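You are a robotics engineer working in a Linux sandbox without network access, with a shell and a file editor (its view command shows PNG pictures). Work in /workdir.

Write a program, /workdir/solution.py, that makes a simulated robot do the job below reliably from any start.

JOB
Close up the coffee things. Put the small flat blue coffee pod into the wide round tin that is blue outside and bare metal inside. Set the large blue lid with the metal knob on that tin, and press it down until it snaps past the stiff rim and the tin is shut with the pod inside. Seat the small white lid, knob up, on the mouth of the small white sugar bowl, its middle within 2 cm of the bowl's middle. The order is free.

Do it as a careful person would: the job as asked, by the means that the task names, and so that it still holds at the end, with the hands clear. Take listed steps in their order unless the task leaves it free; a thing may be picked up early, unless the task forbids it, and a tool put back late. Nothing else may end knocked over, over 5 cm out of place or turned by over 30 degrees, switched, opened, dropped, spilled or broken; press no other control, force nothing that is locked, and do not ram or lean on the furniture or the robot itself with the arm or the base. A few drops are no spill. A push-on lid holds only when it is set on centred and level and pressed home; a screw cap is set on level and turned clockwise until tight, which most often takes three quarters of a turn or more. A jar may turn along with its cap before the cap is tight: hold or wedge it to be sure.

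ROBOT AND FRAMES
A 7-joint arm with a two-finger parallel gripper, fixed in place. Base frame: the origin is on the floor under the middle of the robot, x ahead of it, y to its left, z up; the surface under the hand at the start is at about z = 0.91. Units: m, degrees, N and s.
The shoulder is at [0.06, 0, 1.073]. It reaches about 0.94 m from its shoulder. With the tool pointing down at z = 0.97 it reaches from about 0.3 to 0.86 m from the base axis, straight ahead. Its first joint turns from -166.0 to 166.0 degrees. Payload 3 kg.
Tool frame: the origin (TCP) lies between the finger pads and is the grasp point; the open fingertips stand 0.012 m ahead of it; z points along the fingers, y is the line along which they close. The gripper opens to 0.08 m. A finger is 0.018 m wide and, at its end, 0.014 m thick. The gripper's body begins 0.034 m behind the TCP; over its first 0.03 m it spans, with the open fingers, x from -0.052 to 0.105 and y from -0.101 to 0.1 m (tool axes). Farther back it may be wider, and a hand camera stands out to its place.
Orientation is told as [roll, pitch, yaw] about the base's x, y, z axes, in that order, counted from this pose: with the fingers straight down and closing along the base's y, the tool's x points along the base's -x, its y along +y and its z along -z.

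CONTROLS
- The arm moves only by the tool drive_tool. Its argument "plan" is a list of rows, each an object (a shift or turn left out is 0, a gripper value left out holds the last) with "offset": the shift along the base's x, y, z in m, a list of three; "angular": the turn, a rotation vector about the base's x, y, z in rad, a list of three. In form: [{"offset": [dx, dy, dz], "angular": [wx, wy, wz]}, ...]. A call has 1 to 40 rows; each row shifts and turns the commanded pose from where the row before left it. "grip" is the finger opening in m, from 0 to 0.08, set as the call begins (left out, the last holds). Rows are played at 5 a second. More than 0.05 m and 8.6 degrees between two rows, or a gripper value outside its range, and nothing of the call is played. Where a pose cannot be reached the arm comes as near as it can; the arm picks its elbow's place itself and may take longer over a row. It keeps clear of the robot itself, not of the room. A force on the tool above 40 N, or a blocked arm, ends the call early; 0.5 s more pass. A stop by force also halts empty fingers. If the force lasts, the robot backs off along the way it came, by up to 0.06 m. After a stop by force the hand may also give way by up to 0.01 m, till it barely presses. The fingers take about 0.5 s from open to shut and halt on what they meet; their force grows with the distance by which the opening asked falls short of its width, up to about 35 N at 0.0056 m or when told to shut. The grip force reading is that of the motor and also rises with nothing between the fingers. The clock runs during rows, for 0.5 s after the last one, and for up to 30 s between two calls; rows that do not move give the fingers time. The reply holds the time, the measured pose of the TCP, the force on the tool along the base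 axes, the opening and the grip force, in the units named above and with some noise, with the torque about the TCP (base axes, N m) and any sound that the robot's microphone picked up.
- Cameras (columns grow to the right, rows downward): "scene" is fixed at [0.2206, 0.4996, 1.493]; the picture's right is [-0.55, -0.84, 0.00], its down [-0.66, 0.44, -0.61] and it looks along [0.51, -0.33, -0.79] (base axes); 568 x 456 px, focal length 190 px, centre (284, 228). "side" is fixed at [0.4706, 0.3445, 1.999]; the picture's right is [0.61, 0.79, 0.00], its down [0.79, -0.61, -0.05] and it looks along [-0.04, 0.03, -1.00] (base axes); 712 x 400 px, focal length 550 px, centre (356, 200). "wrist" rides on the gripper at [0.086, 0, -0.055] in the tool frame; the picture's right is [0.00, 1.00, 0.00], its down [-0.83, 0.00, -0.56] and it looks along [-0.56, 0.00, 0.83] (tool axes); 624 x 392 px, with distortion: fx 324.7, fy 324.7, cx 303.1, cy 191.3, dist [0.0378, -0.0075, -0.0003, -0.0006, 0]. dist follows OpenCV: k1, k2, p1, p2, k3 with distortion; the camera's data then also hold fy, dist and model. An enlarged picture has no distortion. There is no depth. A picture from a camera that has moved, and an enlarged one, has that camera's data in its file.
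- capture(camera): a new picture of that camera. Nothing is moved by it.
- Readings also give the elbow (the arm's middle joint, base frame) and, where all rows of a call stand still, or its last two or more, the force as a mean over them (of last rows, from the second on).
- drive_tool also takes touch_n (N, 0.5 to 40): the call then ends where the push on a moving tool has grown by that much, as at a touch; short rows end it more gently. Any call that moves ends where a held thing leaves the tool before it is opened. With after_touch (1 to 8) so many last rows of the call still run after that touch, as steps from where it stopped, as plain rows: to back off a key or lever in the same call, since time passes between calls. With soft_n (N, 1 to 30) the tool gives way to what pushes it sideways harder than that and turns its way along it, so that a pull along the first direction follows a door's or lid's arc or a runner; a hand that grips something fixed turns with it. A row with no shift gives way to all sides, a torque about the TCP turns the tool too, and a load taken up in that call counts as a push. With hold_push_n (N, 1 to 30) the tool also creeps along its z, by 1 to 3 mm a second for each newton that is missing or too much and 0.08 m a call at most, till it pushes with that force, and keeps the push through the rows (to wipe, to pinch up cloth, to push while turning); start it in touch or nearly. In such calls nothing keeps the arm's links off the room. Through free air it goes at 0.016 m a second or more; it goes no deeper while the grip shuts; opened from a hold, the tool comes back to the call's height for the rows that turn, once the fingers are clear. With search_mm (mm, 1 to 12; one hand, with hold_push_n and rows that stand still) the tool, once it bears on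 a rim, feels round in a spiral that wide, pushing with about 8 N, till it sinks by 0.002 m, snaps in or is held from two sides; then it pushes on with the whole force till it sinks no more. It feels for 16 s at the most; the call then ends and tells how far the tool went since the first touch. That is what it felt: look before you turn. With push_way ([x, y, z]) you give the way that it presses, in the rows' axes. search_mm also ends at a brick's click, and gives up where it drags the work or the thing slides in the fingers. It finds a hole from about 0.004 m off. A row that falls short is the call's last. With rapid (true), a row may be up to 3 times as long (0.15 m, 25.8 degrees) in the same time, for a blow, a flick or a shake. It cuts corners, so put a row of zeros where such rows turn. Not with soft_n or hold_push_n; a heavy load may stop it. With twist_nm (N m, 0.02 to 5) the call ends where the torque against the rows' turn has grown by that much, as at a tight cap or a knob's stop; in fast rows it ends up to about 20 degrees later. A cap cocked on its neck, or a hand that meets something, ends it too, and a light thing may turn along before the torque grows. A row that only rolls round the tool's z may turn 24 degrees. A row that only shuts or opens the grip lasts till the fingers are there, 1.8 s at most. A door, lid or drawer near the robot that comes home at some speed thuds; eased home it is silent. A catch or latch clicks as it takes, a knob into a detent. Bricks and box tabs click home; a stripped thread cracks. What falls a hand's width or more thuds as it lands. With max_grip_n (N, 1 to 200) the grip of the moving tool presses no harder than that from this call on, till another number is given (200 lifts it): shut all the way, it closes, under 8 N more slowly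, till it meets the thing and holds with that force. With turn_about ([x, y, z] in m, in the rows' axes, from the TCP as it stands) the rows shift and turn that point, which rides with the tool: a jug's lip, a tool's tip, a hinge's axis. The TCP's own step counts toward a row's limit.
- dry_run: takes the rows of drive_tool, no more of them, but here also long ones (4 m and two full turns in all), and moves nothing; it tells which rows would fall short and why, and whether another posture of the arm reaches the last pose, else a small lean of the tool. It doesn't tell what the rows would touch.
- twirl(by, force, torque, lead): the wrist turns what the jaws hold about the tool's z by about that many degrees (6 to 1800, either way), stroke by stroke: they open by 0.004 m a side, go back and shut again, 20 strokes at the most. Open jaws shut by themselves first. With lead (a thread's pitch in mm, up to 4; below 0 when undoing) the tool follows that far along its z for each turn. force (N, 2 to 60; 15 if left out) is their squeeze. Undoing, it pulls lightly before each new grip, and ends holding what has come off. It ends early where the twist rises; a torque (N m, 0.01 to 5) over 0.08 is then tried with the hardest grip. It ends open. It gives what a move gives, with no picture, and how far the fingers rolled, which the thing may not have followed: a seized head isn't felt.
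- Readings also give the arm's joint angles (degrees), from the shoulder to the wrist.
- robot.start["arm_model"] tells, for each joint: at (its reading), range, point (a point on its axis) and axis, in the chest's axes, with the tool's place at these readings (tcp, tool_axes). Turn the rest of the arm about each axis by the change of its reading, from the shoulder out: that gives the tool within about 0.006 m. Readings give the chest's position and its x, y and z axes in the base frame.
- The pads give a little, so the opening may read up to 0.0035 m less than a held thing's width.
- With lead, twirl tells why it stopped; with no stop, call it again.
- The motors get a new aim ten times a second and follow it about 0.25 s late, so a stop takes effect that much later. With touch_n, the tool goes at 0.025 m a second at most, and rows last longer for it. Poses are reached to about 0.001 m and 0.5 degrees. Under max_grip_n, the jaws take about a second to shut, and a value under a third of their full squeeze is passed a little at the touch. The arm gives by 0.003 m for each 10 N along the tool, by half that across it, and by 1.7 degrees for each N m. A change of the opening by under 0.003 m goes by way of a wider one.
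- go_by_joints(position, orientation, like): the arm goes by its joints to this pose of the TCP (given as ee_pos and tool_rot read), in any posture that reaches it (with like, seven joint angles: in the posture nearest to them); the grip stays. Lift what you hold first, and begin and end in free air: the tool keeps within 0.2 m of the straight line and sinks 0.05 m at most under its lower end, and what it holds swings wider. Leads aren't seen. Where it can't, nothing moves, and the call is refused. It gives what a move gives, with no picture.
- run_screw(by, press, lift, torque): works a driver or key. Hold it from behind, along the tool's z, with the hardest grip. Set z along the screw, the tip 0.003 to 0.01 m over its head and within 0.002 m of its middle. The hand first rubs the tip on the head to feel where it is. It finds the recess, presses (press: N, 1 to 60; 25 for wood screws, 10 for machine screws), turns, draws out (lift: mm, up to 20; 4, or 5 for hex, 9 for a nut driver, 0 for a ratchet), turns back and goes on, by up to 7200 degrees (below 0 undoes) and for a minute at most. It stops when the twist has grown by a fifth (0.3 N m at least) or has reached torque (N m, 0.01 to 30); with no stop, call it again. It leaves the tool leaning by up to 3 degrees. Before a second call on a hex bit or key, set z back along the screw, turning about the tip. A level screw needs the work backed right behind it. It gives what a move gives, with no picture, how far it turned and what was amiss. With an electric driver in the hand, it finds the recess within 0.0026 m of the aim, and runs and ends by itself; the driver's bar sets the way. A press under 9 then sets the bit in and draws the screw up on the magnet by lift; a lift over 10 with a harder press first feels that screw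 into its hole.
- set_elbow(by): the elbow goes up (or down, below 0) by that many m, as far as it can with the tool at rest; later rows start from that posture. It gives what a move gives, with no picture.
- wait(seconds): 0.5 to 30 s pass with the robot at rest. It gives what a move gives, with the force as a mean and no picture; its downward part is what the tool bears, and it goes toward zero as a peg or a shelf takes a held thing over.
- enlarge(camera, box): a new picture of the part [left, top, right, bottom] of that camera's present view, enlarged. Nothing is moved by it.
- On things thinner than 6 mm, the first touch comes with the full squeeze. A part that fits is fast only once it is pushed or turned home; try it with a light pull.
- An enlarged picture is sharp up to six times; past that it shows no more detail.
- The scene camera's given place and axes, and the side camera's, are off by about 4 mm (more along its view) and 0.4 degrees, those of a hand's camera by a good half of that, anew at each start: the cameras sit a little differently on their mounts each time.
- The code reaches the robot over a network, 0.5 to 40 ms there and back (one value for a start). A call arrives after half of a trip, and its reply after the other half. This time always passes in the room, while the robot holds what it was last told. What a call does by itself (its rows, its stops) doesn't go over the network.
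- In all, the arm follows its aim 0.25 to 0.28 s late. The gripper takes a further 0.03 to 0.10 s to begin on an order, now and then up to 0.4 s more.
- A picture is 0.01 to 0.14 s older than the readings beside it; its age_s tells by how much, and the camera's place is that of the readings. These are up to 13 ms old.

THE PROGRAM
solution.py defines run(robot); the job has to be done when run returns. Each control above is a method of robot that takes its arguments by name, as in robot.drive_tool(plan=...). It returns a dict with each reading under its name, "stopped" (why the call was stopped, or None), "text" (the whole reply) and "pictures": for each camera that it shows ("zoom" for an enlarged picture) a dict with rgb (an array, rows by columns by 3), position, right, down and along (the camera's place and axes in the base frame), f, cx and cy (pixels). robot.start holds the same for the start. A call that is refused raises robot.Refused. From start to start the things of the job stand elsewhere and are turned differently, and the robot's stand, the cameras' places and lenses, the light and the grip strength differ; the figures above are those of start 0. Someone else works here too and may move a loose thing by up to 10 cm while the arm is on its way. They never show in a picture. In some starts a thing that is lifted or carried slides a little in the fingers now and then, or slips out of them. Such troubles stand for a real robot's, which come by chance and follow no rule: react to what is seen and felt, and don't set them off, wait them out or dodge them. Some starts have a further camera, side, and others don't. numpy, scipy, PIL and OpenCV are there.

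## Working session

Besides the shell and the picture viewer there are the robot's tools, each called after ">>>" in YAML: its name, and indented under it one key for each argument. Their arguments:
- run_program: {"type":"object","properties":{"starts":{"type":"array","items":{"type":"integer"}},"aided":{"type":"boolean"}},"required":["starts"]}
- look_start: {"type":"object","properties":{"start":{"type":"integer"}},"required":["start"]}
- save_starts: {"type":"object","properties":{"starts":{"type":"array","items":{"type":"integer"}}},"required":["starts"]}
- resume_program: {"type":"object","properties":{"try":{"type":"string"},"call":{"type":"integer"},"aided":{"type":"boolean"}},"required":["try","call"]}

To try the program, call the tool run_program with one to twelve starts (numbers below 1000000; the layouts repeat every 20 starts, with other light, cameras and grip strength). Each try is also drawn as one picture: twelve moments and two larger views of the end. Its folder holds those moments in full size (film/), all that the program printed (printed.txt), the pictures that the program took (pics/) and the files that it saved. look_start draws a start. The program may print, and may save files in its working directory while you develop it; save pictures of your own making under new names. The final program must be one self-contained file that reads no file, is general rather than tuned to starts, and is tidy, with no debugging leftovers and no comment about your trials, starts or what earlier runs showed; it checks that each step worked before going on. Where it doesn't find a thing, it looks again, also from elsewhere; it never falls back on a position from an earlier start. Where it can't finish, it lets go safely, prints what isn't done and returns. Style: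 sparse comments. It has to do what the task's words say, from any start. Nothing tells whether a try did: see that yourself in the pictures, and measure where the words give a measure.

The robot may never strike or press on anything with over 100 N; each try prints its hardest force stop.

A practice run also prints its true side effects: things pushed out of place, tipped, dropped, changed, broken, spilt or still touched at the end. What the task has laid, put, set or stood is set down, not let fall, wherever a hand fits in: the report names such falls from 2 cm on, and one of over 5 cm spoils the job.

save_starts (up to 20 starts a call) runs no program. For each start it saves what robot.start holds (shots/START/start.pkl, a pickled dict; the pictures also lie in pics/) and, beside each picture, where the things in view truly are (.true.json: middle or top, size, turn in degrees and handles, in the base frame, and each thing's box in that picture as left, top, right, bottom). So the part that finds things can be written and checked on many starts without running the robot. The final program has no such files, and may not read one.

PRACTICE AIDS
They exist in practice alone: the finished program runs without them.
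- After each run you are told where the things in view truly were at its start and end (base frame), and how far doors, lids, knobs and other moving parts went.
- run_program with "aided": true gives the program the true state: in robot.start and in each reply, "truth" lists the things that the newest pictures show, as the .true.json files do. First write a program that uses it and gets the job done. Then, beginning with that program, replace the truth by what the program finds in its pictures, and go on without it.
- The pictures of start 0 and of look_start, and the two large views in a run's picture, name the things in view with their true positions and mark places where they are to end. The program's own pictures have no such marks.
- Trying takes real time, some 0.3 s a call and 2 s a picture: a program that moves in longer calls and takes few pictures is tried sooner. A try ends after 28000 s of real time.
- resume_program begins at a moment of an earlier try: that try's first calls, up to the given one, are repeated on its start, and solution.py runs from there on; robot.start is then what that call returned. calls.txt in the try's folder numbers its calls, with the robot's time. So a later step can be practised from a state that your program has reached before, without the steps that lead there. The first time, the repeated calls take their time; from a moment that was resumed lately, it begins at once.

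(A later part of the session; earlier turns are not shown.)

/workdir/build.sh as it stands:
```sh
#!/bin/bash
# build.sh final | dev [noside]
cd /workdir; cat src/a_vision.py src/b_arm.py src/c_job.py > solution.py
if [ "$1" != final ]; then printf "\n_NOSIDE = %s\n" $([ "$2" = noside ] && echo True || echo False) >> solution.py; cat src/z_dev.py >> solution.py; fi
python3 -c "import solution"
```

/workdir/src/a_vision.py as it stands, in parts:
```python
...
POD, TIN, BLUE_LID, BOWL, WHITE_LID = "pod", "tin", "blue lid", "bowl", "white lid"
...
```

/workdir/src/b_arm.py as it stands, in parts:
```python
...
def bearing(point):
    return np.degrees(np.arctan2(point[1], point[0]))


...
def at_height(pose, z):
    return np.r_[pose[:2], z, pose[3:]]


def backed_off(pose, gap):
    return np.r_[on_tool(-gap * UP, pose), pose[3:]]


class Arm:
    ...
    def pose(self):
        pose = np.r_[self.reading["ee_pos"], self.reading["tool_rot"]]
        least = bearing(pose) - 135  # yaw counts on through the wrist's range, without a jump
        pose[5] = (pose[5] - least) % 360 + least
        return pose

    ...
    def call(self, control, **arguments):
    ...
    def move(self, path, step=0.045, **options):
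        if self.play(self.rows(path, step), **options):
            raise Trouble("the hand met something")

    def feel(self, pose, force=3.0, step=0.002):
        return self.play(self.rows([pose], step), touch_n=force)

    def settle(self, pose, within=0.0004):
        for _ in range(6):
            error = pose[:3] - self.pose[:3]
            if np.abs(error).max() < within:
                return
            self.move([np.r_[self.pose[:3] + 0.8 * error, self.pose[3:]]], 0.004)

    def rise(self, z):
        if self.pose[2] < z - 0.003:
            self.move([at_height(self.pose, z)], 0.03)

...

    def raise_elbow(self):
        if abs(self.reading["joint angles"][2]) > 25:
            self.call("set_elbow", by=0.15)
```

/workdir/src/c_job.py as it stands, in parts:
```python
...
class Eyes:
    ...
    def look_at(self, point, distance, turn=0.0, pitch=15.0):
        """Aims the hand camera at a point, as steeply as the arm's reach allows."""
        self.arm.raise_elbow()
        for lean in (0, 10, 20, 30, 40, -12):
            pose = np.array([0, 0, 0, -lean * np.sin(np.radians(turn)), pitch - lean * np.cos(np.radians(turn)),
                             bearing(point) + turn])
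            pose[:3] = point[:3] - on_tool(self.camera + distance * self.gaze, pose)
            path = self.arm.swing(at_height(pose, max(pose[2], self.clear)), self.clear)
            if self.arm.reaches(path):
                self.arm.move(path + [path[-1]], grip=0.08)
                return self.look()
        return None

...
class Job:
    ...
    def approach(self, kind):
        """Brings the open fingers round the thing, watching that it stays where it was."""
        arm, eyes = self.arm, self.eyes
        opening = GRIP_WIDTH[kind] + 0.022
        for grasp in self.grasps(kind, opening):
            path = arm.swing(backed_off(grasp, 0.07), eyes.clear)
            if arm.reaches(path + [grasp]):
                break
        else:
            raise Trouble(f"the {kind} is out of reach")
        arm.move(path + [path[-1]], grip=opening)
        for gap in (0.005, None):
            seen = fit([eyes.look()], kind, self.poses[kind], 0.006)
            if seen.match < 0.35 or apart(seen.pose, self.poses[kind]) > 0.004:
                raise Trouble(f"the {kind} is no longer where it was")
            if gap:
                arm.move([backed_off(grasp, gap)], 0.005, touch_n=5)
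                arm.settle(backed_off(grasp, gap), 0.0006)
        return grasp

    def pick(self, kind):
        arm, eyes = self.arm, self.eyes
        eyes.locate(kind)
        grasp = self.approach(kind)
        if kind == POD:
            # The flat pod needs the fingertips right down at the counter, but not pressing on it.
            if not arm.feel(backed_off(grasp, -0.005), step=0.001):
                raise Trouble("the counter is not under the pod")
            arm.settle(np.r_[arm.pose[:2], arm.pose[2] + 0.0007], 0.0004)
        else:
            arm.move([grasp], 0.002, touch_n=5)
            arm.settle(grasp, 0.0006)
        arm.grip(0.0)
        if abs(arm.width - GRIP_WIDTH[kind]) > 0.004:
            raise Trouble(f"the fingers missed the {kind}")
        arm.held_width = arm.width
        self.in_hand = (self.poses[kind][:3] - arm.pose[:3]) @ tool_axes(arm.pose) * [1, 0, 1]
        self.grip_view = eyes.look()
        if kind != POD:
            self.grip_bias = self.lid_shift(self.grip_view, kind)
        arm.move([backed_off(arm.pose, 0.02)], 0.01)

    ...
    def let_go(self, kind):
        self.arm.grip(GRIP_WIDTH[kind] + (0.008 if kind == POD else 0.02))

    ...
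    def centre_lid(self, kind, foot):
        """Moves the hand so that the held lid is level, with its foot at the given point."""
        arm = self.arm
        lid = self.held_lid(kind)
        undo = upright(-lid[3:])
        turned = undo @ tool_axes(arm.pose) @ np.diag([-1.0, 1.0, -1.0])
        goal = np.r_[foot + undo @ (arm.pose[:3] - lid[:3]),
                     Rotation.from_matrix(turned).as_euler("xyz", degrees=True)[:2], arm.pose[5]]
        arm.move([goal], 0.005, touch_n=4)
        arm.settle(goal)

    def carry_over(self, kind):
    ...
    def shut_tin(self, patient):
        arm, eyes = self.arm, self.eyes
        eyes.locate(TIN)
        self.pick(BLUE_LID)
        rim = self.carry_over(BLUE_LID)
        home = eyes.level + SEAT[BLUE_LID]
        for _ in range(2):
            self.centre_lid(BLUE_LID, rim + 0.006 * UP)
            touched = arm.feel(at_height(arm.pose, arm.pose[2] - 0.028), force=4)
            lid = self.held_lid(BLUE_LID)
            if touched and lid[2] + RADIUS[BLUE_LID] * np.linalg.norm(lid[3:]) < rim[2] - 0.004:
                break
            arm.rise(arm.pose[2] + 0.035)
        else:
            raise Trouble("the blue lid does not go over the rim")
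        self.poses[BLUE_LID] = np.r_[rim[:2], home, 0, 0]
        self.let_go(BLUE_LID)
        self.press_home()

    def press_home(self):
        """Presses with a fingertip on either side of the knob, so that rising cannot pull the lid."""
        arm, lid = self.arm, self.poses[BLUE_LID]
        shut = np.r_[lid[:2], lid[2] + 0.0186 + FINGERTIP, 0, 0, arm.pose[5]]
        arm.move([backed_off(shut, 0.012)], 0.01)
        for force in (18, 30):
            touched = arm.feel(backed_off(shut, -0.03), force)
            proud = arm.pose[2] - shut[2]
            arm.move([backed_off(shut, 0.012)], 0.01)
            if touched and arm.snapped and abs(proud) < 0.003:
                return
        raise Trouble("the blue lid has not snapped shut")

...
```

```bash
cd /workdir && grep -n "set_e" runs/010_start10/log.txt | cut -c1-300 | head -12; ls runs; cat runs/010_start10/printed.txt | tail -12
```

```text
23:  26 set_e n0 {'by': 0.15} t23.7 [0.3839,0.0872,1.067] [-0.1,-9.8,102.9] F0.4 g0.0801 J[26,-40,-15,156,1,63,-88] {'out of reach,approached as fa': 'row 1'}
121:  116 set_e n0 {'by': 0.15} t107.3 [0.0762,0.4214,1.2963] [0.1,14.9,80.0] F-0.9 g0.0799 J[51,-14,30,96,7,111,1] {'out of reach,approached as fa': 'row 1'}
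124:  120 set_e n0 {'by': 0.15} t109.7 [0.1033,0.5877,1.2774] [0.0,0.2,79.9] F-0.3 g0.0799 J[54,9,36,78,-6,94,9] {'out of reach,approached as fa': 'row 1'}
131:  130 set_e n0 {'by': 0.15} t120.0 [0.0751,0.4186,1.2958] [0.2,14.7,80.2] F0.0 g0.0799 J[53,-15,28,97,7,111,1] {'out of reach,approached as fa': 'row 1'}
134:  134 set_e n0 {'by': 0.15} t122.8 [0.1054,0.5874,1.2748] [-0.2,-0.1,79.9] F-0.7 g0.0799 J[56,9,34,79,-5,94,9] {'out of reach,approached as fa': 'row 1'}
141:  144 set_e n0 {'by': 0.15} t134.3 [0.2668,-0.3348,1.2956] [0.1,14.9,-51.4] F-0.3 g0.0799 J[-24,-19,-26,101,-8,111,2] {'out of reach,approached as fa': 'row 1'}
147:  148 set_e n0 {'by': 0.15} t136.8 [0.3693,-0.468,1.277] [0.0,0.0,-51.6] F-0.6 g0.0799 J[-25,2,-32,86,1,92,-6] {'out of reach,approached as fa': 'row 1'}
161:  166 set_e n0 {'by': 0.15} t152.2 [0.0748,0.419,1.2962] [-0.5,14.7,79.8] F0.2 g0.0799 J[46,-16,34,97,8,111,0] {'out of reach,approached as fa': 'row 1'}
164:  170 set_e n0 {'by': 0.15} t155.1 [0.1047,0.5872,1.2758] [0.1,0.0,80.2] F0.4 g0.0799 J[50,10,40,79,-6,94,9] {'out of reach,approached as fa': 'row 1'}
171:  180 set_e n0 {'by': 0.15} t165.7 [0.0737,0.4211,1.298] [0.3,14.7,80.2] F-0.1 g0.0799 J[46,-15,34,96,9,111,0] {'out of reach,approached as fa': 'row 1'}
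174:  184 set_e n0 {'by': 0.15} t168.5 [0.1044,0.5876,1.2758] [0.0,0.1,79.9] F-0.1 g0.0799 J[50,10,40,78,-6,94,10] {'out of reach,approached as fa': 'row 1'}
181:  194 set_e n0 {'by': 0.15} t180.3 [0.264,-0.3348,1.2973] [-0.3,15.2,-51.7] F-0.2 g0.0799 J[-44,-17,-11,101,-4,111,-3] {'out of reach,approached as fa': 'row 1'}
002_start14
003_start14
004_start14
005_start14
006_start10
006_start14
007_start14
007_start34
007_start54
007_start74
008_start11
008_start17
008_start5
010_start10
blue lid: the blue lid has not snapped shut
blue lid: the tin is not to be found
blue lid: the tin is not to be found
blue lid: the tin is not to be found
```

```bash
cd /workdir && grep -n "" runs/010_start10/log.txt | sed -n '1,100p' | cut -c1-200 | grep -v capture | sed -n '18,100p'
```

```text
27:  30 dry_run would fall short: row 7 (row 7: the arm is stretched; short by 0.061 m and 14.0 degrees; no clear posture reac
28:  32 drive n22 {'grip': 0.08} t33.2 [0.4169,0.5639,1.1966] [0.2,5.0,53.2] F0.8 g0.0801 J[51,27,10,62,-4,97,6] 
30:* t33.2 locate['tin'] -> [0.4399,0.595,0.909,0.0,0.0] err[0.9,-0.0,-0.5] tilt 0.0/0
31:  36 drive n7 {'grip': 0.08} t35.3 [0.2162,0.5189,1.0665] [0.1,14.9,67.6] F0.6 g0.0801 J[56,8,18,106,-1,80,7] 
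33:* t35.3 locate['pod'] -> [0.2078,0.496,0.909,0.0,0.0] err[0.8,0.0,-1.0] tilt 0.0/0
34:  39 drive n5 {'grip': 0.063} t36.9 [0.2081,0.4978,0.991] [-0.4,0.1,67.4] F-0.2 g0.0631 J[55,1,19,130,-1,49,7] 
36:  41 drive n13 {'touch_n': 5} t40.0 [0.2077,0.4968,0.9275] [0.1,0.1,67.4] F0.3 g0.0631 J[55,8,19,133,-4,40,8] 
37:  42 drive n1  t40.8 [0.2085,0.4961,0.9272] [0.1,0.1,67.4] F0.0 g0.0631 J[55,8,18,133,-4,40,8] 
38:  43 drive n1  t41.5 [0.2071,0.496,0.9266] [0.1,0.1,67.4] F-0.5 g0.0631 J[55,8,19,133,-4,40,9] 
39:  44 drive n1  t42.2 [0.2086,0.496,0.9265] [0.1,0.1,67.4] F0.1 g0.0631 J[55,8,18,133,-4,40,8] 
40:  45 drive n1  t43.0 [0.208,0.4954,0.9276] [0.1,0.1,67.4] F0.5 g0.0631 J[55,7,19,133,-3,40,8] 
41:  46 drive n1  t43.7 [0.2074,0.4962,0.9268] [0.1,0.1,67.4] F-0.4 g0.0631 J[55,8,19,133,-4,40,8] 
43:  48 drive n10 {'touch_n': 3.0} t45.5 [0.2081,0.4964,0.9224] [0.1,0.1,67.4] F-0.2 g0.0631 J[55,8,18,133,-4,39,9] {'stopped in row 6': "the force on the tool changed by as much as was asked; the com
44:  49 drive n1  t46.3 [0.2068,0.497,0.9236] [0.1,0.1,67.4] F1.1 g0.0631 J[55,8,19,133,-4,40,9] 
45:  50 drive n1  t47.0 [0.2086,0.4959,0.9226] [0.1,0.1,67.4] F-1.1 g0.0631 J[55,8,18,133,-4,39,9] 
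46:  51 drive n1  t47.8 [0.2086,0.4959,0.9226] [0.1,0.1,67.4] F-0.3 g0.0631 J[55,8,18,133,-4,39,9] 
47:  52 drive n1  t48.5 [0.2079,0.4967,0.9237] [0.1,0.1,67.4] F-0.3 g0.0631 J[55,8,19,133,-4,40,9] 
48:  53 drive n1  t49.2 [0.2079,0.4966,0.9225] [0.1,0.1,67.4] F0.7 g0.0631 J[55,8,19,133,-4,39,9] 
49:  54 drive n1  t49.9 [0.2087,0.4961,0.9238] [0.1,0.1,67.4] F0.0 g0.0631 J[55,8,19,133,-4,39,8] 
50:  55 drive n3 {'grip': 0.0} t51.3 [0.2088,0.4961,0.9237] [0.1,0.1,67.4] F0.09 g0.0407 J[55,8,19,133,-4,39,8] 
52:  57 drive n3  t52.4 [0.2086,0.4963,0.9427] [0.1,0.1,67.4] F0.5 g0.0407 J[54,6,19,133,-2,42,8] 
53:* t52.4 pick['pod'] -> None 
54:  58 drive n4  t53.8 [0.2695,0.5344,0.9758] [0.0,-0.4,56.8] F0.2 g0.0407 J[53,11,16,120,-4,49,15] 
56:* t53.8 pod_slide[] -> 0.0 true -0.0009
57:  60 drive n14  t57.1 [0.4052,0.6222,1.0433] [22.2,8.2,33.8] F-0.6 g0.0407 J[44,31,16,82,17,67,18] 
59:  62 drive n3  t58.3 [0.4089,0.6204,0.9691] [21.9,7.7,33.4] F-0.5 g0.0407 J[44,35,16,87,17,58,15] 
60:  63 drive n6 {'touch_n': 3.0} t60.0 [0.4076,0.6219,0.9424] [22.3,8.0,33.4] F-0.7 g0.0407 J[44,37,16,88,17,56,14] 
61:  64 drive n3 {'grip': 0.049} t61.4 [0.4077,0.6219,0.9421] [22.3,8.0,33.4] F-0.03 g0.0493 J[44,37,16,88,17,56,14] 
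62:* t61.4 let_go['pod'] -> None [([0.401,0.626,0.919],0),([0.439,0.595,0.952],0)]
63:  65 drive n7  t63.3 [0.4076,0.6223,1.0449] [21.7,8.1,33.8] F-0.2 g0.0493 J[43,32,16,81,16,68,19] 
65:* t63.3 pod_in_tin[] -> True 
66:* t63.3 stow_pod[] -> None [([0.401,0.626,0.919],0),([0.439,0.595,0.952],0)]
67:  67 dry_run would fall short: row 2, 3 (row 2: the arm is stretched; short by 0.007 m and 1.0 degrees; no clear posture re
68:  69 drive n7 {'grip': 0.08} t65.4 [0.4188,0.5633,1.198] [0.0,4.9,53.5] F0.8 g0.0803 J[48,27,14,61,-6,97,7] 
70:* t65.4 locate['tin'] -> [0.4399,0.5949,0.909,0.0,0.0] err[0.9,-0.1,-0.5] tilt 0.0/0
71:  72 drive n7 {'grip': 0.08} t67.4 [0.5751,0.4098,1.1239] [0.0,15.1,35.7] F0.4 g0.0803 J[34,32,7,63,-3,100,4] 
73:* t67.4 locate['blue lid'] -> [0.5631,0.3998,0.909,0.0,0.0] err[1.1,-0.2,-1.0] tilt 0.0/0
74:  75 drive n4 {'grip': 0.041999999999999996} t68.9 [0.5618,0.3994,1.0131] [0.3,0.2,35.1] F0.4 g0.0419 J[35,19,4,102,-1,60,4] 
76:  77 drive n14 {'touch_n': 5} t72.3 [0.5638,0.3998,0.945] [-0.2,0.0,35.1] F0.3 g0.0419 J[35,24,4,105,-2,51,5] 
77:  78 drive n1  t73.0 [0.5632,0.3988,0.9461] [-0.2,0.0,35.1] F-0.4 g0.0419 J[35,24,4,105,-2,51,5] 
78:  79 drive n1  t73.7 [0.5626,0.4,0.9456] [-0.2,-0.1,35.6] F-0.5 g0.0419 J[35,24,4,105,-2,51,4] 
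80:  81 drive n3 {'touch_n': 5} t74.9 [0.5641,0.3996,0.9415] [-0.2,0.0,35.1] F0.3 g0.0419 J[35,24,4,105,-2,51,5] 
81:  82 drive n1  t75.6 [0.5632,0.4,0.9408] [-0.2,0.0,35.1] F0.4 g0.0419 J[35,24,4,105,-2,51,5] 
82:  83 drive n3 {'grip': 0.0} t77.0 [0.5632,0.4,0.9408] [-0.1,0.0,35.1] F0.35 g0.02 J[35,24,4,105,-2,51,5] 
84:* t77.0 lid_shift['blue lid'] -> [-0.0008,0.0039] 
85:  85 drive n3  t78.1 [0.5631,0.4005,0.961] [-0.2,0.0,35.1] F-1.1 g0.02 J[35,23,4,104,-2,53,5] 
86:* t78.1 pick['blue lid'] -> None 
87:  87 drive n20  t82.7 [0.4395,0.5942,1.0477] [0.1,0.0,53.1] F-0.8 g0.02 J[46,30,15,80,-8,70,9] 
89:* t82.7 lid_shift['blue lid'] -> [-0.0003,0.0018] 
90:* t82.7 held_lid['blue lid'] -> [0.4394,0.5941,1.0155,0.0027,0.0001] err[0.4,1.1,-1.5] tilt 0.2/0
91:  89 drive n4 {'touch_n': 4} t84.0 [0.4403,0.5951,1.0325] [0.1,0.0,53.0] F-1.6 g0.02 J[46,31,15,81,-8,69,9] 
92:* t84.0 centre_lid['blue lid'] -> None [([0.44,0.594,1.019],0),([0.439,0.595,0.952],0)]
93:  90 drive n15 {'touch_n': 4} t87.2 [0.4401,0.5955,1.0131] [0.0,-0.1,53.0] F0.6 g0.02 J[46,32,15,83,-8,66,9] {'stopped in row 13': "the force on the tool changed by as much as was asked; the comman
95:* t87.2 lid_shift['blue lid'] -> [-0.0002,0.0019] 
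96:* t87.2 held_lid['blue lid'] -> [0.4401,0.5955,0.9807,0.003,-0.0023] err[1.0,0.4,-1.3] tilt 0.2/0
97:  92 drive n3 {'grip': 0.04} t88.5 [0.4401,0.5954,1.0131] [0.0,-0.1,53.0] F-0.05 g0.0396 J[46,32,15,83,-8,66,9] {'heard': 'snap'}
98:* t88.5 let_go['blue lid'] -> None [([0.439,0.594,0.999],0),([0.439,0.595,0.952],0)]
99:  93 drive n1  t89.3 [0.4404,0.5943,1.0212] [0.0,0.0,53.0] F-0.1 g0.0396 J[46,31,15,82,-8,67,9] 
100:  94 drive n21 {'touch_n': 18} t92.0 [0.4407,0.5949,1.0128] [0.0,0.0,53.0] F1.3 g0.0396 J[46,32,15,83,-8,66,9] {'stopped in row 11': "the force on the tool changed by as much as was asked; the com
```

```bash
cd /workdir && cat runs/005_start14/printed.txt | cut -c1-220 | tail -32; echo ----; cat runs/004_start14/printed.txt | cut -c1-220 | tail -22
```

```text
('over', (0, -0.003)) 35.5 [0.4121, 0.6182, 1.0379] [-0.2, -0.2, 54.9] F [0.2, 0.4, -0.7] T [-0.02, 0.01, 0.0] g 0.02 26.7 J [58, 31, 3, 79, -2, 70, 6] {}
       [('biscuit tin', [0.412, 0.622, 0.952], 0, [0.91, 0.995]), ('lid', [0.412, 0.619, 1.022], 3, [0.999, 1.045])]
touch 38.6 [0.4117, 0.6204, 1.0195] [0.3, 0.1, 54.9] F [-0.3, -0.4, -1.0] T [-0.02, 0.0, -0.02] g 0.02 26.7 J [58, 32, 4, 80, -2, 68, 6] {}
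       [('biscuit tin', [0.412, 0.622, 0.952], 0, [0.91, 0.995]), ('lid', [0.411, 0.621, 1.004], 3, [0.981, 1.027])]
('over', (0, -0.005)) 41.2 [0.4123, 0.6176, 1.0377] [0.3, 0.1, 54.9] F [0.9, 0.7, -1.1] T [0.01, 0.01, -0.02] g 0.0199 26.9 J [57, 31, 4, 79, -2, 70, 6] {}
       [('biscuit tin', [0.412, 0.622, 0.952], 0, [0.91, 0.995]), ('lid', [0.412, 0.618, 1.022], 3, [0.999, 1.045])]
touch 43.9 [0.4117, 0.6156, 1.0244] [0.0, 0.0, 55.2] F [-0.3, -0.9, -1.4] T [0.0, 0.01, 0.02] g 0.0199 26.8 J [57, 31, 4, 81, -2, 68, 6] {'stopped in row 11': "the force on the tool changed by as much as was asked; the c
       [('biscuit tin', [0.411, 0.622, 0.952], 0, [0.91, 0.995]), ('lid', [0.412, 0.617, 1.009], 4, [0.981, 1.036])]
touch 48.2 [0.4106, 0.6221, 1.029] [-0.4, 0.0, 54.8] F [-0.3, 0.2, -1.5] T [0.01, 0.03, 0.01] g 0.02 27.1 J [58, 32, 4, 79, -3, 69, 7] {'stopped in row 7': "the force on the tool changed by as much as was asked; the comm
       [('biscuit tin', [0.411, 0.622, 0.952], 0, [0.91, 0.995]), ('lid', [0.411, 0.622, 1.013], 1, [0.994, 1.033])]
0 49.3 [0.411, 0.6223, 1.0267] [-0.4, -0.1, 54.8] F [0.17, 0.17, -1.12] T [-0.02, 0.0, -0.01] g 0.02 27.3 J [58, 32, 4, 79, -3, 69, 7] {}
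       [('lid', [0.411, 0.622, 1.011], 1, [0.992, 1.03])]
1 50.4 [0.4111, 0.6222, 1.0234] [0.2, -0.2, 54.8] F [0.21, -0.18, -1.04] T [0.02, -0.01, -0.03] g 0.02 27.2 J [58, 32, 4, 80, -2, 68, 7] {}
       [('lid', [0.411, 0.622, 1.008], 2, [0.987, 1.029])]
2 51.6 [0.4111, 0.6221, 1.0212] [0.2, -0.2, 54.8] F [0.17, -0.15, -1.08] T [-0.01, -0.02, 0.01] g 0.02 27.1 J [57, 32, 4, 80, -2, 68, 7] {}
       [('lid', [0.411, 0.622, 1.006], 2, [0.985, 1.026])]
3 52.7 [0.4112, 0.6219, 1.018] [0.2, -0.2, 54.8] F [-0.03, 0.08, -0.98] T [-0.03, 0.0, -0.01] g 0.02 27.2 J [57, 32, 4, 80, -2, 67, 7] {}
       [('lid', [0.411, 0.622, 1.002], 2, [0.982, 1.023])]
4 53.8 [0.4113, 0.6219, 1.0156] [-0.1, -0.2, 54.8] F [0.03, 0.06, 0.66] T [-0.06, -0.13, 0.0] g 0.02 26.5 J [58, 33, 4, 80, -2, 67, 7] {}
       [('lid', [0.411, 0.622, 1.0], 1, [0.98, 1.02])]
5 54.9 [0.4116, 0.6221, 1.0147] [-0.1, -0.3, 54.7] F [-0.49, -0.15, 4.92] T [-0.13, -0.13, 0.0] g 0.02 27.0 J [58, 33, 4, 80, -2, 67, 7] {}
       [('lid', [0.411, 0.622, 0.999], 1, [0.98, 1.017])]
6 56.1 [0.4115, 0.6219, 1.0137] [-0.1, -0.4, 54.7] F [-0.81, -1.93, 7.48] T [-0.13, -0.14, -0.02] g 0.02 26.7 J [58, 33, 4, 80, -2, 67, 7] {'heard': 'snap'}
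       [('lid', [0.411, 0.622, 0.998], 0, [0.98, 1.016])]
pull 59.0 [0.411, 0.622, 1.0332] [0.2, -0.2, 54.8] F [0.01, 0.04, -1.11] T [-0.01, 0.05, 0.0] g 0.02 26.7 J [57, 32, 4, 79, -2, 69, 7] {'heard': 'pop'}
       [('biscuit tin', [0.411, 0.622, 0.952], 0, [0.91, 0.995]), ('lid', [0.411, 0.622, 1.017], 1, [0.999, 1.036])]
pull 60.7 [0.4108, 0.6219, 1.0361] [0.2, -0.2, 54.8] F [-0.27, 0.09, -1.08] T [0.01, -0.02, -0.01] g 0.02 27.1 J [57, 32, 4, 78, -2, 70, 7] {}
       [('biscuit tin', [0.411, 0.622, 0.952], 0, [0.91, 0.995]), ('lid', [0.411, 0.622, 1.021], 1, [1.002, 1.039])]
touch 64.0 [0.4113, 0.6222, 1.0147] [-0.4, -0.3, 55.2] F [0.3, 0.2, -0.1] T [-0.03, -0.04, 0.02] g 0.02 26.9 J [57, 33, 4, 80, -3, 67, 7] {'stopped in row 14': "the force on the tool changed by as much as was asked; the 
       [('biscuit tin', [0.411, 0.622, 0.952], 0, [0.91, 0.995]), ('lid', [0.411, 0.622, 0.999], 0, [0.982, 1.016])]
open 65.4 [0.4114, 0.6222, 1.0147] [0.1, -0.1, 55.2] F [0.12, -0.05, -0.03] T [0.02, 0.02, 0.01] g 0.0501 0.1 J [57, 33, 4, 80, -2, 67, 7] {'heard': 'snap'}
                                                                                                                                                                                                                            
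----
13 33.8 [0.4124, 0.6236, 1.0117] [0.0, -1.0, 55.0] F [-1.43, -4.83, 34.24] T [-0.08, 0.15, -0.02] g 0.0202 27.2 J [58, 33, 4, 80, -2, 66, 7] {}
14 35.0 [0.4124, 0.6237, 1.0116] [0.0, -1.1, 55.0] F [-1.56, -5.77, 37.52] T [-0.08, 0.11, -0.01] g 0.0202 27.1 J [58, 33, 4, 81, -2, 66, 7] {}
15 35.9 [0.4124, 0.6245, 1.011] [-0.1, -0.9, 54.9] F [-1.3, -0.8, 2.3] T [-0.01, 0.15, 0.04] g 0.0202 27.1 J [58, 33, 4, 81, -3, 66, 7] {'heard': 'pop', 'stops so far': '1, the hardest at 42 N', 'stopped in row 2': 'the 
time_s: 35.9
ee_pos: [0.4124, 0.6245, 1.011]
tool_rot: [-0.1, -0.9, 54.9]
wrist_force: [-1.3, -0.8, 2.3]
torque: [-0.01, 0.15, 0.04]
grip_width: 0.0202
grasp_force: 27.1
joint angles: [57.5, 32.9, 4.0, 80.6, -2.6, 65.7, 7.0]
elbow: [0.1855, 0.2031, 1.2955]
joints allow a turn about the tool's z of: [120.0, -230.0]
chest position: [-0.0, -0.0003, 1.073]
chest axes: [[1.0, 0.0, 0.0001], [0.0, 1.0, 0.0001], [-0.0001, -0.0001, 1.0]]
heard: pop
stops so far: 1, the hardest at 42 N
stopped in row 2: the force on the tool passed its limit at 42 N (the readings are from after the stop); the commanded pose is now the measured one
open 37.2 [0.4127, 0.6247, 1.011] [0.0, -0.9, 54.9] F [0.24, -0.15, 1.18] T [0.02, 0.01, 0.01] g 0.05 0.0 J [58, 33, 4, 80, -3, 66, 7] {'heard': 'snap', 'stops so far': '1, the hardest at 42 N'}
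[{'name': 'lid', 'centre': [0.412, 0.625, 0.997], 'size': [0.202, 0.202, 0.034], 'yaw': -120.0, 'tilt': 0, 'foot_top_z': [0.98, 1.014], 'handles': [[0.412, 0.625, 1.01]]}]
{'stopped': None, 'text': 'would fall short: row 1 (row 1: the arm is stretched; short by 0.377 m and 0.0 degrees; no clear posture reaches the last pose from here)', 'would fall short': 'row 1 (row 1: the arm is stretch
{'stopped': None, 'text': 'every row is in reach', 'every row is in reach': '', 'truth': [{'name': 'decaf pod', 'centre': [0.204, 0.538, 0.915], 'size': [0.042, 0.042, 0.01], 'yaw': 174.0, 'tilt': 0, 'foot_top_z': [0.91,
```

```bash
cd /workdir && grep -n -E "^(touch|[0-9]+ )" runs/004_start14/printed.txt | cut -c1-200 | tail -19; sed -n 93p runs/010_start10/log.txt | cut -c1-400; grep -n "90\b" runs/010_start10/calls.txt | head -3 | cut -c1-600
```

```text
1:touch lid 6.4 [0.575, 0.3352, 0.9406] [-0.1, -0.2, 39.9] F [-0.1, -0.9, 0.3] T [0.0, 0.03, 0.0] g 0.0501 0.0 J [40, 20, -7, 112, 3, 48, -9] {'stopped in row 12': "the force on the tool changed by as
6:touch 18.1 [0.4123, 0.6231, 1.0174] [0.4, -0.1, 55.1] F [0.6, 0.2, 1.0] T [0.08, 0.14, -0.04] g 0.0198 26.1 J [58, 33, 4, 79, -2, 68, 6] {'stopped in row 15': "the force on the tool changed by as mu
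7:0 19.2 [0.4118, 0.6227, 1.0172] [0.2, -0.1, 55.0] F [0.06, 0.47, 2.69] T [0.17, 0.2, 0.02] g 0.0198 26.9 J [58, 33, 4, 80, -2, 68, 6] {}
8:1 20.3 [0.4119, 0.6228, 1.0169] [0.2, -0.1, 55.1] F [-0.05, -0.38, 4.96] T [0.15, 0.19, 0.02] g 0.0198 26.1 J [58, 33, 4, 80, -2, 68, 6] {}
9:2 21.4 [0.412, 0.6229, 1.0157] [0.1, -0.2, 55.0] F [-0.47, -1.13, 7.44] T [0.12, 0.18, -0.01] g 0.0198 26.9 J [58, 33, 4, 80, -2, 67, 7] {'heard': 'snap'}
10:3 22.6 [0.412, 0.6229, 1.0157] [0.1, -0.2, 55.0] F [-0.45, -2.42, 10.21] T [0.12, 0.13, 0.04] g 0.0198 27.4 J [58, 33, 4, 80, -2, 67, 7] {}
11:4 23.7 [0.412, 0.6229, 1.0157] [0.1, -0.3, 55.0] F [-1.29, -2.15, 13.35] T [0.08, 0.14, 0.01] g 0.0198 27.1 J [58, 33, 4, 80, -2, 67, 7] {}
12:5 24.8 [0.412, 0.6229, 1.0157] [0.0, -0.4, 55.0] F [-1.47, -3.42, 16.72] T [0.05, 0.1, 0.02] g 0.0198 27.2 J [58, 33, 4, 80, -2, 67, 7] {}
13:6 25.9 [0.412, 0.623, 1.0157] [0.0, -0.5, 55.0] F [-2.45, -4.72, 19.77] T [-0.02, 0.1, 0.02] g 0.0198 27.3 J [58, 33, 4, 80, -2, 67, 7] {}
14:7 27.1 [0.4121, 0.623, 1.0156] [0.0, -0.6, 55.0] F [-2.65, -5.77, 23.03] T [-0.03, 0.06, -0.02] g 0.0198 27.1 J [58, 33, 4, 80, -2, 67, 7] {}
15:8 28.2 [0.4122, 0.6231, 1.0156] [-0.1, -0.7, 55.0] F [-3.05, -6.69, 25.86] T [-0.02, 0.06, 0.0] g 0.0198 27.0 J [58, 33, 4, 80, -2, 66, 7] {}
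16:9 29.3 [0.4123, 0.6233, 1.0152] [-0.1, -0.8, 55.0] F [-3.14, -7.1, 28.41] T [-0.02, 0.03, -0.01] g 0.0198 26.8 J [58, 33, 4, 80, -2, 66, 7] {}
17:10 30.4 [0.4124, 0.6235, 1.0117] [0.0, -0.8, 55.0] F [-1.13, -2.36, 26.29] T [0.01, 0.07, -0.03] g 0.0202 26.5 J [58, 33, 4, 80, -2, 66, 7] {}
18:11 31.6 [0.4124, 0.6236, 1.0117] [0.0, -0.9, 55.0] F [-0.66, -3.4, 28.49] T [-0.05, 0.08, -0.02] g 0.0202 26.7 J [58, 33, 4, 80, -2, 66, 7] {}
19:12 32.7 [0.4124, 0.6236, 1.0117] [0.0, -0.9, 55.0] F [-0.68, -3.97, 31.56] T [-0.01, 0.11, -0.02] g 0.0202 27.3 J [58, 33, 4, 80, -2, 66, 7] {}
20:13 33.8 [0.4124, 0.6236, 1.0117] [0.0, -1.0, 55.0] F [-1.43, -4.83, 34.24] T [-0.08, 0.15, -0.02] g 0.0202 27.2 J [58, 33, 4, 80, -2, 66, 7] {}
21:14 35.0 [0.4124, 0.6237, 1.0116] [0.0, -1.1, 55.0] F [-1.56, -5.77, 37.52] T [-0.08, 0.11, -0.01] g 0.0202 27.1 J [58, 33, 4, 81, -2, 66, 7] {}
22:15 35.9 [0.4124, 0.6245, 1.011] [-0.1, -0.9, 54.9] F [-1.3, -0.8, 2.3] T [-0.01, 0.15, 0.04] g 0.0202 27.1 J [58, 33, 4, 81, -3, 66, 7] {'heard': 'pop', 'stops so far': '1, the hardest at 42 N', 's
  90 drive n15 {'touch_n': 4} t87.2 [0.4401,0.5955,1.0131] [0.0,-0.1,53.0] F0.6 g0.02 J[46,32,15,83,-8,66,9] {'stopped in row 13': "the force on the tool changed by as much as was asked; the commanded pose now lies on the row's line,as far a"}
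90:90 87.2 s drive_tool
190:190 176.1 s capture
200:200 190.0 s drive_tool
```

```bash
cd /workdir && python3 - <<'EOF'
import re
b=open('src/b_arm.py').read()
b=b.replace('''    def settle(self, pose, within=0.0004):
        for _ in range(6):
            error = pose[:3] - self.pose[:3]
            if np.abs(error).max() < within:
                return
            self.move([np.r_[self.pose[:3] + 0.8 * error, self.pose[3:]]], 0.004)
''','''    def settle(self, pose, within=0.0007):
        for _ in range(6):
            error = pose[:3] - self.pose[:3]
            if np.abs(error).max() < within:
                return
            self.move([np.r_[self.pose[:3] + 0.7 * error, self.pose[3:]]], 0.004)
''')
b=b.replace('''    def raise_elbow(self):
        if abs(self.reading["joint angles"][2]) > 25:
            self.call("set_elbow", by=0.15)
''','''    def straighten(self, clear):
        """Brings an elbow that has wandered to one side back over the arm."""
        joints = self.reading["joint angles"]
        if abs(joints[2]) > 40:
            self.rise(clear + 0.06)
            like = [bearing(self.pose), joints[1], 0, joints[3], 0, joints[5], joints[6]]
            self.call("go_by_joints", position=self.reading["ee_pos"], orientation=self.reading["tool_rot"],
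                      like=[float(angle) for angle in like])
''')
open('src/b_arm.py','w').write(b)
c=open('src/c_job.py').read()
c=c.replace("self.arm.raise_elbow()","self.arm.straighten(self.clear)")
c=c.replace("arm.settle(backed_off(grasp, gap), 0.0006)","arm.settle(backed_off(grasp, gap))")
c=c.replace("arm.settle(np.r_[arm.pose[:2], arm.pose[2] + 0.0007], 0.0004)","arm.settle(at_height(arm.pose, arm.pose[2] + 0.0008))")
c=c.replace("arm.settle(grasp, 0.0006)","arm.settle(grasp)")
c=c.replace("        arm.settle(goal)\n","        arm.settle(goal, 0.0005)\n")
c=c.replace('''        self.poses[BLUE_LID] = np.r_[rim[:2], home, 0, 0]
        self.let_go(BLUE_LID)
''','''        arm.feel(backed_off(arm.pose, -0.02), force=15, step=0.005)
        self.poses[BLUE_LID] = np.r_[rim[:2], home, 0, 0]
        self.let_go(BLUE_LID)
''')
c=c.replace("abs(proud) < 0.003","abs(proud) < 0.005")
open('src/c_job.py','w').write(c)
EOF
./build.sh dev
```

```text
(no output)
```

>>> run_program:
  starts: [0,1,2,3,4,5]
  aided: true

```text
start 0: the program ran to its end; ended at 126 s after 127 calls; force stops 0; side effects: none; picture: runs/011_start0/film.png
truly, at the start (base frame, m): decaf pod middle [0.338, 0.314, 0.915], turned 38.0 degrees; biscuit tin middle [0.416, 0.594, 0.952], turned 74.0 degrees; sugar bowl lid middle [0.479, 0.3, 0.928], turned -130.0 degrees; sugar bowl middle [0.378, 0.2, 0.942], turned 160.0 degrees
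truly, at the end (base frame, m): decaf pod middle [0.382, 0.622, 0.919], turned 119.0 degrees; biscuit tin middle [0.417, 0.594, 0.952], turned 74.0 degrees; sugar bowl lid middle [0.378, 0.201, 0.986], turned -136.0 degrees; sugar bowl middle [0.378, 0.2, 0.942], turned 160.0 degrees; lid middle [0.417, 0.594, 0.997], turned -111.0 degrees; dish brush middle [0.544, 0.969, 1.046], turned -50.0 degrees
truly, parts that move: spray bottle trigger turns from 0 (shut) to 20 (open) degrees: -0 at the start, -0 to -0 on the way, -0 at the end; tap lever turns from 0 (shut) to 40 (open) degrees: -0 at the start, -0 to -0 on the way, -0 at the end

start 1: the program ran to its end; ended at 119 s after 119 calls; force stops 0; side effects: none; picture: runs/011_start1/film.png
truly, at the start (base frame, m): decaf pod middle [0.255, 0.347, 0.915], turned 109.0 degrees; biscuit tin middle [0.461, 0.535, 0.952], turned -149.0 degrees; sugar bowl lid middle [0.452, 0.094, 0.928], turned 31.0 degrees; sugar bowl middle [0.375, 0.228, 0.942], turned 13.0 degrees
truly, at the end (base frame, m): decaf pod middle [0.424, 0.57, 0.919], turned 55.0 degrees; biscuit tin middle [0.46, 0.536, 0.952], turned -149.0 degrees; sugar bowl lid middle [0.375, 0.228, 0.986], turned 50.0 degrees; sugar bowl middle [0.375, 0.228, 0.942], turned 13.0 degrees; lid middle [0.46, 0.536, 0.997], turned -108.0 degrees; dish brush middle [0.58, 0.934, 1.046], turned -50.0 degrees
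truly, parts that move: tap lever turns from 0 (shut) to 40 (open) degrees: -0 at the start, -0 to -0 on the way, -0 at the end

start 2: the program ran to its end; ended at 136 s after 142 calls; force stops 0; side effects: none; picture: runs/011_start2/film.png
truly, at the start (base frame, m): decaf pod middle [0.278, 0.269, 0.915], turned 10.0 degrees; biscuit tin middle [0.329, 0.608, 0.952], turned -42.0 degrees; sugar bowl lid middle [0.488, 0.165, 0.928], turned 107.0 degrees; sugar bowl middle [0.308, 0.373, 0.942], turned -141.0 degrees; lid middle [0.573, 0.333, 0.927], turned -135.0 degrees
truly, at the end (base frame, m): decaf pod middle [0.286, 0.633, 0.919], turned -42.0 degrees; biscuit tin middle [0.329, 0.608, 0.952], turned -42.0 degrees; sugar bowl lid middle [0.308, 0.373, 0.986], turned 138.0 degrees; sugar bowl middle [0.308, 0.373, 0.942], turned -141.0 degrees; lid middle [0.329, 0.608, 0.997], turned -104.0 degrees; tap spout middle [0.182, 0.98, 1.182], turned to 0.0 degrees (shut 0.0, open 60.0)
truly, parts that move: tap spout turns from 0 (shut) to 60 (open) degrees: 0 at the start, 0 to 0 on the way, 0 at the end; sink unit cupboard door turns from 0 (shut) to 94 (open) degrees: 0 at the start, 0 to 0 on the way, 0 at the end; tap lever turns from 0 (shut) to 40 (open) degrees: -0 at the start, -0 to -0 on the way, -0 at the end
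pod: the pod is no longer where it was

start 3: the program ran to its end; ended at 195 s after 225 calls; force stops 0; side effects: none; picture: runs/011_start3/film.png
truly, at the start (base frame, m): decaf pod middle [0.375, 0.706, 0.915], turned 136.0 degrees; biscuit tin middle [0.45, 0.561, 0.952], turned -130.0 degrees; sugar bowl lid middle [0.467, 0.149, 0.928], turned 98.0 degrees; sugar bowl middle [0.506, 0.332, 0.942], turned 162.0 degrees
truly, at the end (base frame, m): decaf pod middle [0.418, 0.592, 0.919], turned -165.0 degrees; biscuit tin middle [0.451, 0.561, 0.952], turned -130.0 degrees; sugar bowl lid middle [0.506, 0.331, 0.986], turned 113.0 degrees; sugar bowl middle [0.506, 0.332, 0.942], turned 162.0 degrees; lid middle [0.451, 0.561, 0.997], turned -27.0 degrees; dish brush middle [0.544, 0.969, 1.046], turned -50.0 degrees
truly, parts that move: tap lever turns from 0 (shut) to 40 (open) degrees: -0 at the start, -0 to -0 on the way, -0 at the end; tap spout turns from 0 (shut) to 60 (open) degrees: 0 at the start, 0 to 0 on the way, 0 at the end
blue lid: the tin is out of reach
blue lid: the tin is out of reach
blue lid: the tin is out of reach

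start 4: the program ran to its end; ended at 126 s after 125 calls; force stops 0; side effects: none; picture: runs/011_start4/film.png
truly, at the start (base frame, m): decaf pod middle [0.192, 0.328, 0.915], turned 46.0 degrees; biscuit tin middle [0.332, 0.577, 0.952], turned 131.0 degrees; sugar bowl lid middle [0.514, 0.162, 0.928], turned -65.0 degrees; sugar bowl middle [0.356, 0.331, 0.942], turned -18.0 degrees
truly, at the end (base frame, m): decaf pod middle [0.292, 0.603, 0.919], turned 34.0 degrees; biscuit tin middle [0.333, 0.578, 0.952], turned 130.0 degrees; sugar bowl lid middle [0.355, 0.332, 0.986], turned -40.0 degrees; sugar bowl middle [0.356, 0.331, 0.942], turned -18.0 degrees; lid middle [0.333, 0.578, 0.998], turned -106.0 degrees; dish brush middle [0.544, 0.969, 1.046], turned -50.0 degrees
truly, parts that move: tap lever turns from 0 (shut) to 40 (open) degrees: -0 at the start, -0 to -0 on the way, -0 at the end; tap spout turns from 0 (shut) to 60 (open) degrees: 0 at the start, 0 to 0 on the way, 0 at the end

start 5: the program ran to its end; ended at 197 s after 230 calls; force stops 0; side effects: none; picture: runs/011_start5/film.png
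truly, at the start (base frame, m): decaf pod middle [0.493, 0.274, 0.915], turned -127.0 degrees; biscuit tin middle [0.76, 0.195, 0.952], turned 86.0 degrees; sugar bowl lid middle [0.586, -0.125, 0.928], turned 1.0 degrees; sugar bowl middle [0.558, 0.158, 0.942], turned 118.0 degrees
truly, at the end (base frame, m): decaf pod middle [0.752, 0.242, 0.919], turned -113.0 degrees; biscuit tin middle [0.76, 0.195, 0.952], turned 86.0 degrees; sugar bowl lid middle [0.558, 0.159, 0.986], turned 26.0 degrees; sugar bowl middle [0.558, 0.158, 0.942], turned 118.0 degrees; lid middle [0.738, -0.039, 0.927], turned 178.0 degrees; sponge middle [0.76, -0.34, 0.926]; spray bottle middle [1.16, -0.1, 1.161], turned -90.0 degrees; spray bottle trigger middle [1.16, -0.063, 1.251], turned to -0.0 degrees (shut 0.0, open 20.0)
truly, parts that move: spray bottle trigger turns from 0 (shut) to 20 (open) degrees: -0 at the start, -0 to -0 on the way, -0 at the end; tap lever turns from 0 (shut) to 40 (open) degrees: -0 at the start, -0 to -0 on the way, -0 at the end; tap spout turns from 0 (shut) to 60 (open) degrees: 0 at the start, 0 to 0 on the way, 0 at the end
blue lid: the tin is out of reach
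blue lid: the tin is out of reach
blue lid: the tin is out of reach
blue lid: the tin is out of reach
white lid: the white lid is no longer where it was
```

```bash
cd /workdir && for s in 3 5; do echo == $s; grep -n -B8 -m1 "tin is out of reach" runs/011_start$s/log.txt | cut -c1-220; done; echo; grep -n -B6 -m1 "no longer" runs/011_start2/log.txt | cut -c1-200;  grep -n -B6 -m1 "no longer" runs/011_start5/log.txt | cut -c1-200; grep -h -E "heard|go_by" runs/011_start*/log.txt | cut -c1-250
```

```text
== 3
85-* t76.6 lid_shift['blue lid'] -> [0.0001,-0.008] 
86-  86 drive n2  t77.7 [0.6893,0.4496,0.962] [0.1,0.5,32.9] F-0.6 g0.0199 J[38,51,-4,58,4,72,1] 
87-* t77.7 pick['blue lid'] -> None 
88-  87 dry_run would fall short: row 3, 4, 5, 6, 7 (row 3: the arm is stretched; short by 0.011 m and 0.0 degrees; another po
89-  88 dry_run would fall short: row 3, 4, 5, 6, 7 (row 3: the arm is stretched; short by 0.011 m and 0.0 degrees; another po
90-  89 dry_run would fall short: row 3, 4, 5, 6, 7 (row 3: the arm is stretched; short by 0.017 m and 2.0 degrees; another po
91-  90 dry_run would fall short: row 3, 4, 5, 6, 7 (row 3: the arm is stretched; short by 0.011 m and 1.0 degrees; another po
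92-  91 dry_run would fall short: row 3, 4, 5, 6, 7 (row 3: the arm is stretched; short by 0.018 m and 4.0 degrees; another po
93:* t77.7 shut_tin[True] TROUBLE the tin is out of reach
== 5
77-* t73.0 lid_shift['blue lid'] -> [-0.0005,0.0093] 
78-  78 drive n2  t74.0 [0.7808,-0.0292,0.9621] [-0.1,-0.4,-31.9] F-1.7 g0.02 J[15,39,-23,81,15,63,22] 
79-* t74.0 pick['blue lid'] -> None 
80-  79 dry_run would fall short: row 5, 6, 7 (row 5: the arm is stretched; short by 0.021 m and 1.0 degrees; another posture 
81-  80 dry_run would fall short: row 5, 6, 7 (row 5: the arm is stretched; short by 0.023 m and 4.0 degrees; another posture 
82-  81 dry_run would fall short: row 5, 6, 7 (row 5: the arm is stretched; short by 0.014 m and 7.0 degrees; another posture 
83-  82 dry_run would fall short: row 5, 6, 7 (row 5: the arm is stretched; short by 0.021 m and 3.0 degrees; another posture 
84-  83 dry_run would fall short: row 5, 6, 7, 8 (row 5: the arm is stretched; short by 0.013 m and 11.0 degrees; another post
85:* t74.0 shut_tin[True] TROUBLE the tin is out of reach

35-  40 drive n7 {'grip': 0.063} t38.8 [0.2789,0.271,0.9919] [-0.1,0.1,53.9] F0.5 g0.063 J[47,-29,4,160,3,49,-5] 
36-  41 capture 
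37-  42 drive n13 {'touch_n': 5} t42.0 [0.2781,0.2699,0.9266] [-0.1,0.1,54.4] F0.8 g0.063 J[47,-20,5,164,3,36,-5] 
38-  43 drive n1  t42.7 [0.278,0.2689,0.9266] [-0.1,0.1,54.4] F0.1 g0.063 J[47,-20,5,165,3,36,-5] 
39-  44 drive n1  t43.4 [0.2782,0.2702,0.9278] [-0.1,0.1,54.4] F0.0 g0.063 J[47,-20,5,164,3,36,-5] 
40-  45 capture 
41:* t43.4 pick['pod'] TROUBLE the pod is no longer where it was
202-  183 drive n14 {'touch_n': 5} t158.8 [0.587,-0.1252,0.9466] [-0.2,-0.1,-11.9] F0.1 g0.0411 J[7,9,-20,128,4,44,-4] 
203-  184 drive n1  t159.6 [0.5867,-0.1243,0.9466] [-0.2,-0.1,-11.8] F1.0 g0.0411 J[7,9,-20,128,4,44,-4] 
204-  185 drive n1  t160.3 [0.5854,-0.1248,0.9478] [-0.2,-0.1,-11.8] F-0.4 g0.0411 J[7,9,-21,128,4,44,-4] 
205-  186 drive n1  t161.0 [0.5862,-0.1233,0.9491] [-0.2,-0.1,-11.8] F-0.3 g0.0411 J[7,8,-20,128,4,44,-4] 
206-  187 drive n1  t161.8 [0.5855,-0.1247,0.9477] [-0.2,-0.1,-11.9] F0.3 g0.0411 J[7,9,-21,128,4,44,-4] 
207-  188 capture 
208:* t161.8 pick['white lid'] TROUBLE the white lid is no longer where it was
  87 drive n3 {'grip': 0.04} t88.6 [0.4168,0.5939,1.014] [0.0,0.9,54.9] F-0.07 g0.0399 J[56,29,4,86,-2,66,5] {'heard': 'snap'}
  86 drive n3 {'grip': 0.04} t86.6 [0.4586,0.5345,1.0161] [-0.1,0.7,49.1] F-0.17 g0.0402 J[61,24,-9,94,4,63,2] {'heard': 'snap'}
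  27 go_by n0 {'position': [0.4965,0.1324,1.1049],'orientation': [-0.1,-9.8,103.8],'like': [14.931417178137552,-28.8,0.0,136.0,0.0,60.5,-74.8]} t25.3 [0.4965,0.1322,1.105] [-0.2,-9.7,103.8] F0.3 g0.0798 J[30,-18,-15,133,6,64,-91] 
  105 drive n3 {'grip': 0.04} t102.7 [0.3286,0.6074,1.0121] [-0.1,0.4,61.6] F-0.08 g0.0402 J[63,23,4,95,-2,62,6] {'heard': 'snap'}
  31 go_by n0 {'position': [0.4727,0.1134,1.107],'orientation': [0.2,-10.2,102.5],'like': [13.490231961757862,-43.0,0.0,139.5,0.0,66.1,-64.1]} t26.2 [0.4727,0.1136,1.1071] [0.2,-10.2,102.7] F-0.5 g0.0802 J[37,-24,-23,137,1,65,-88] 
  185 drive n15 {'touch_n': 4} t157.9 [0.4509,0.5603,1.0127] [0.2,0.3,141.2] F-2.2 g0.0197 J[50,27,7,90,-4,64,-84] {'heard': 'snap','stopped in row 13': "the force on the tool changed by as much as was asked; the commanded pose now lies on the row's 
  187 drive n5 {'touch_n': 15} t159.2 [0.4513,0.5609,1.0121] [-0.1,0.3,141.2] F-0.9 g0.0197 J[49,27,7,90,-4,63,-84] {'heard': 'pop','stopped in row 4': "the force on the tool changed by as much as was asked; the commanded pose now lies on the row's l
  188 drive n3 {'grip': 0.04} t160.6 [0.451,0.5602,1.0125] [-0.1,0.3,141.2] F-0.27 g0.0394 J[49,27,7,90,-4,63,-84] {'heard': 'snap'}
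  85 drive n5 {'touch_n': 15} t89.4 [0.3328,0.5776,1.013] [-0.1,0.1,60.0] F0.6 g0.0194 J[55,19,10,102,-4,59,7] {'heard': 'snap','stopped in row 3': "the force on the tool changed by as much as was asked; the commanded pose now lies on the row's line,
```

```bash
cd /workdir && grep -n -A6 -m1 "no longer" runs/011_start2/log.txt | cut -c1-160 | grep locate;  grep -n -A6 -m1 "no longer" runs/011_start5/log.txt | cut -c1-160 | grep locate; ls runs/011_start2/pics | grep png | head -20 | tr '\n' ' '; sed -n 88p runs/011_start3/log.txt | cut -c1-300; grep -h -A4 "touch_n': 15" runs/011_start[01]/log.txt | cut -c1-150
```

```text
214-* t165.7 locate['bowl'] -> [0.5581,0.1588,0.91,0.0,0.0] err[0.1,0.8,0.5] tilt 0.0/0
000_scene.png 000_side.png 000_wrist.png 004_wrist.png 008_wrist.png 011_wrist.png 014_wrist.png 018_wrist.png 021_wrist.png 025_wrist.png 028_wrist.png 034_wrist.png 039_wrist.png 043_wrist.png 046_wrist.png 051_wrist.png 057_wrist.png 061_wrist.png 064_wrist.png 068_wrist.png   87 dry_run would fall short: row 3, 4, 5, 6, 7 (row 3: the arm is stretched; short by 0.011 m and 0.0 degrees; another po
  86 drive n5 {'touch_n': 15} t87.2 [0.4173,0.5945,1.0138] [-0.1,0.9,54.9] F-0.5 g0.0197 J[56,29,4,86,-2,66,5] {'stopped in row 5': "the force on the 
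  87 drive n3 {'grip': 0.04} t88.6 [0.4168,0.5939,1.014] [0.0,0.9,54.9] F-0.07 g0.0399 J[56,29,4,86,-2,66,5] {'heard': 'snap'}
* t88.6 let_go['blue lid'] -> None [([0.417,0.594,0.997],0),([0.417,0.594,0.952],0)]
  88 drive n1  t89.3 [0.4168,0.5934,1.0226] [0.0,0.2,54.9] F-0.7 g0.0399 J[56,28,4,86,-2,66,5] 
  89 drive n21 {'touch_n': 18} t92.5 [0.4153,0.594,1.011] [0.0,-0.1,54.9] F1.3 g0.0399 J[55,28,5,88,-2,64,6] {'stopped in row 13': "the force on the t
--
  85 drive n4 {'touch_n': 15} t85.3 [0.4586,0.5344,1.0155] [-0.1,0.2,49.1] F-1.4 g0.02 J[61,24,-9,94,4,62,2] {'stopped in row 4': "the force on the to
  86 drive n3 {'grip': 0.04} t86.6 [0.4586,0.5345,1.0161] [-0.1,0.7,49.1] F-0.17 g0.0402 J[61,24,-9,94,4,63,2] {'heard': 'snap'}
* t86.6 let_go['blue lid'] -> None [([0.46,0.536,0.997],0),([0.46,0.536,0.952],0)]
  87 drive n1  t87.4 [0.4593,0.5355,1.0217] [-0.1,0.2,49.1] F-0.4 g0.0402 J[61,24,-9,94,4,63,2] 
  88 drive n21 {'touch_n': 18} t90.4 [0.4596,0.5347,1.011] [0.0,0.1,49.1] F1.3 g0.0402 J[61,24,-9,95,4,62,2] {'stopped in row 12': "the force on the t
```

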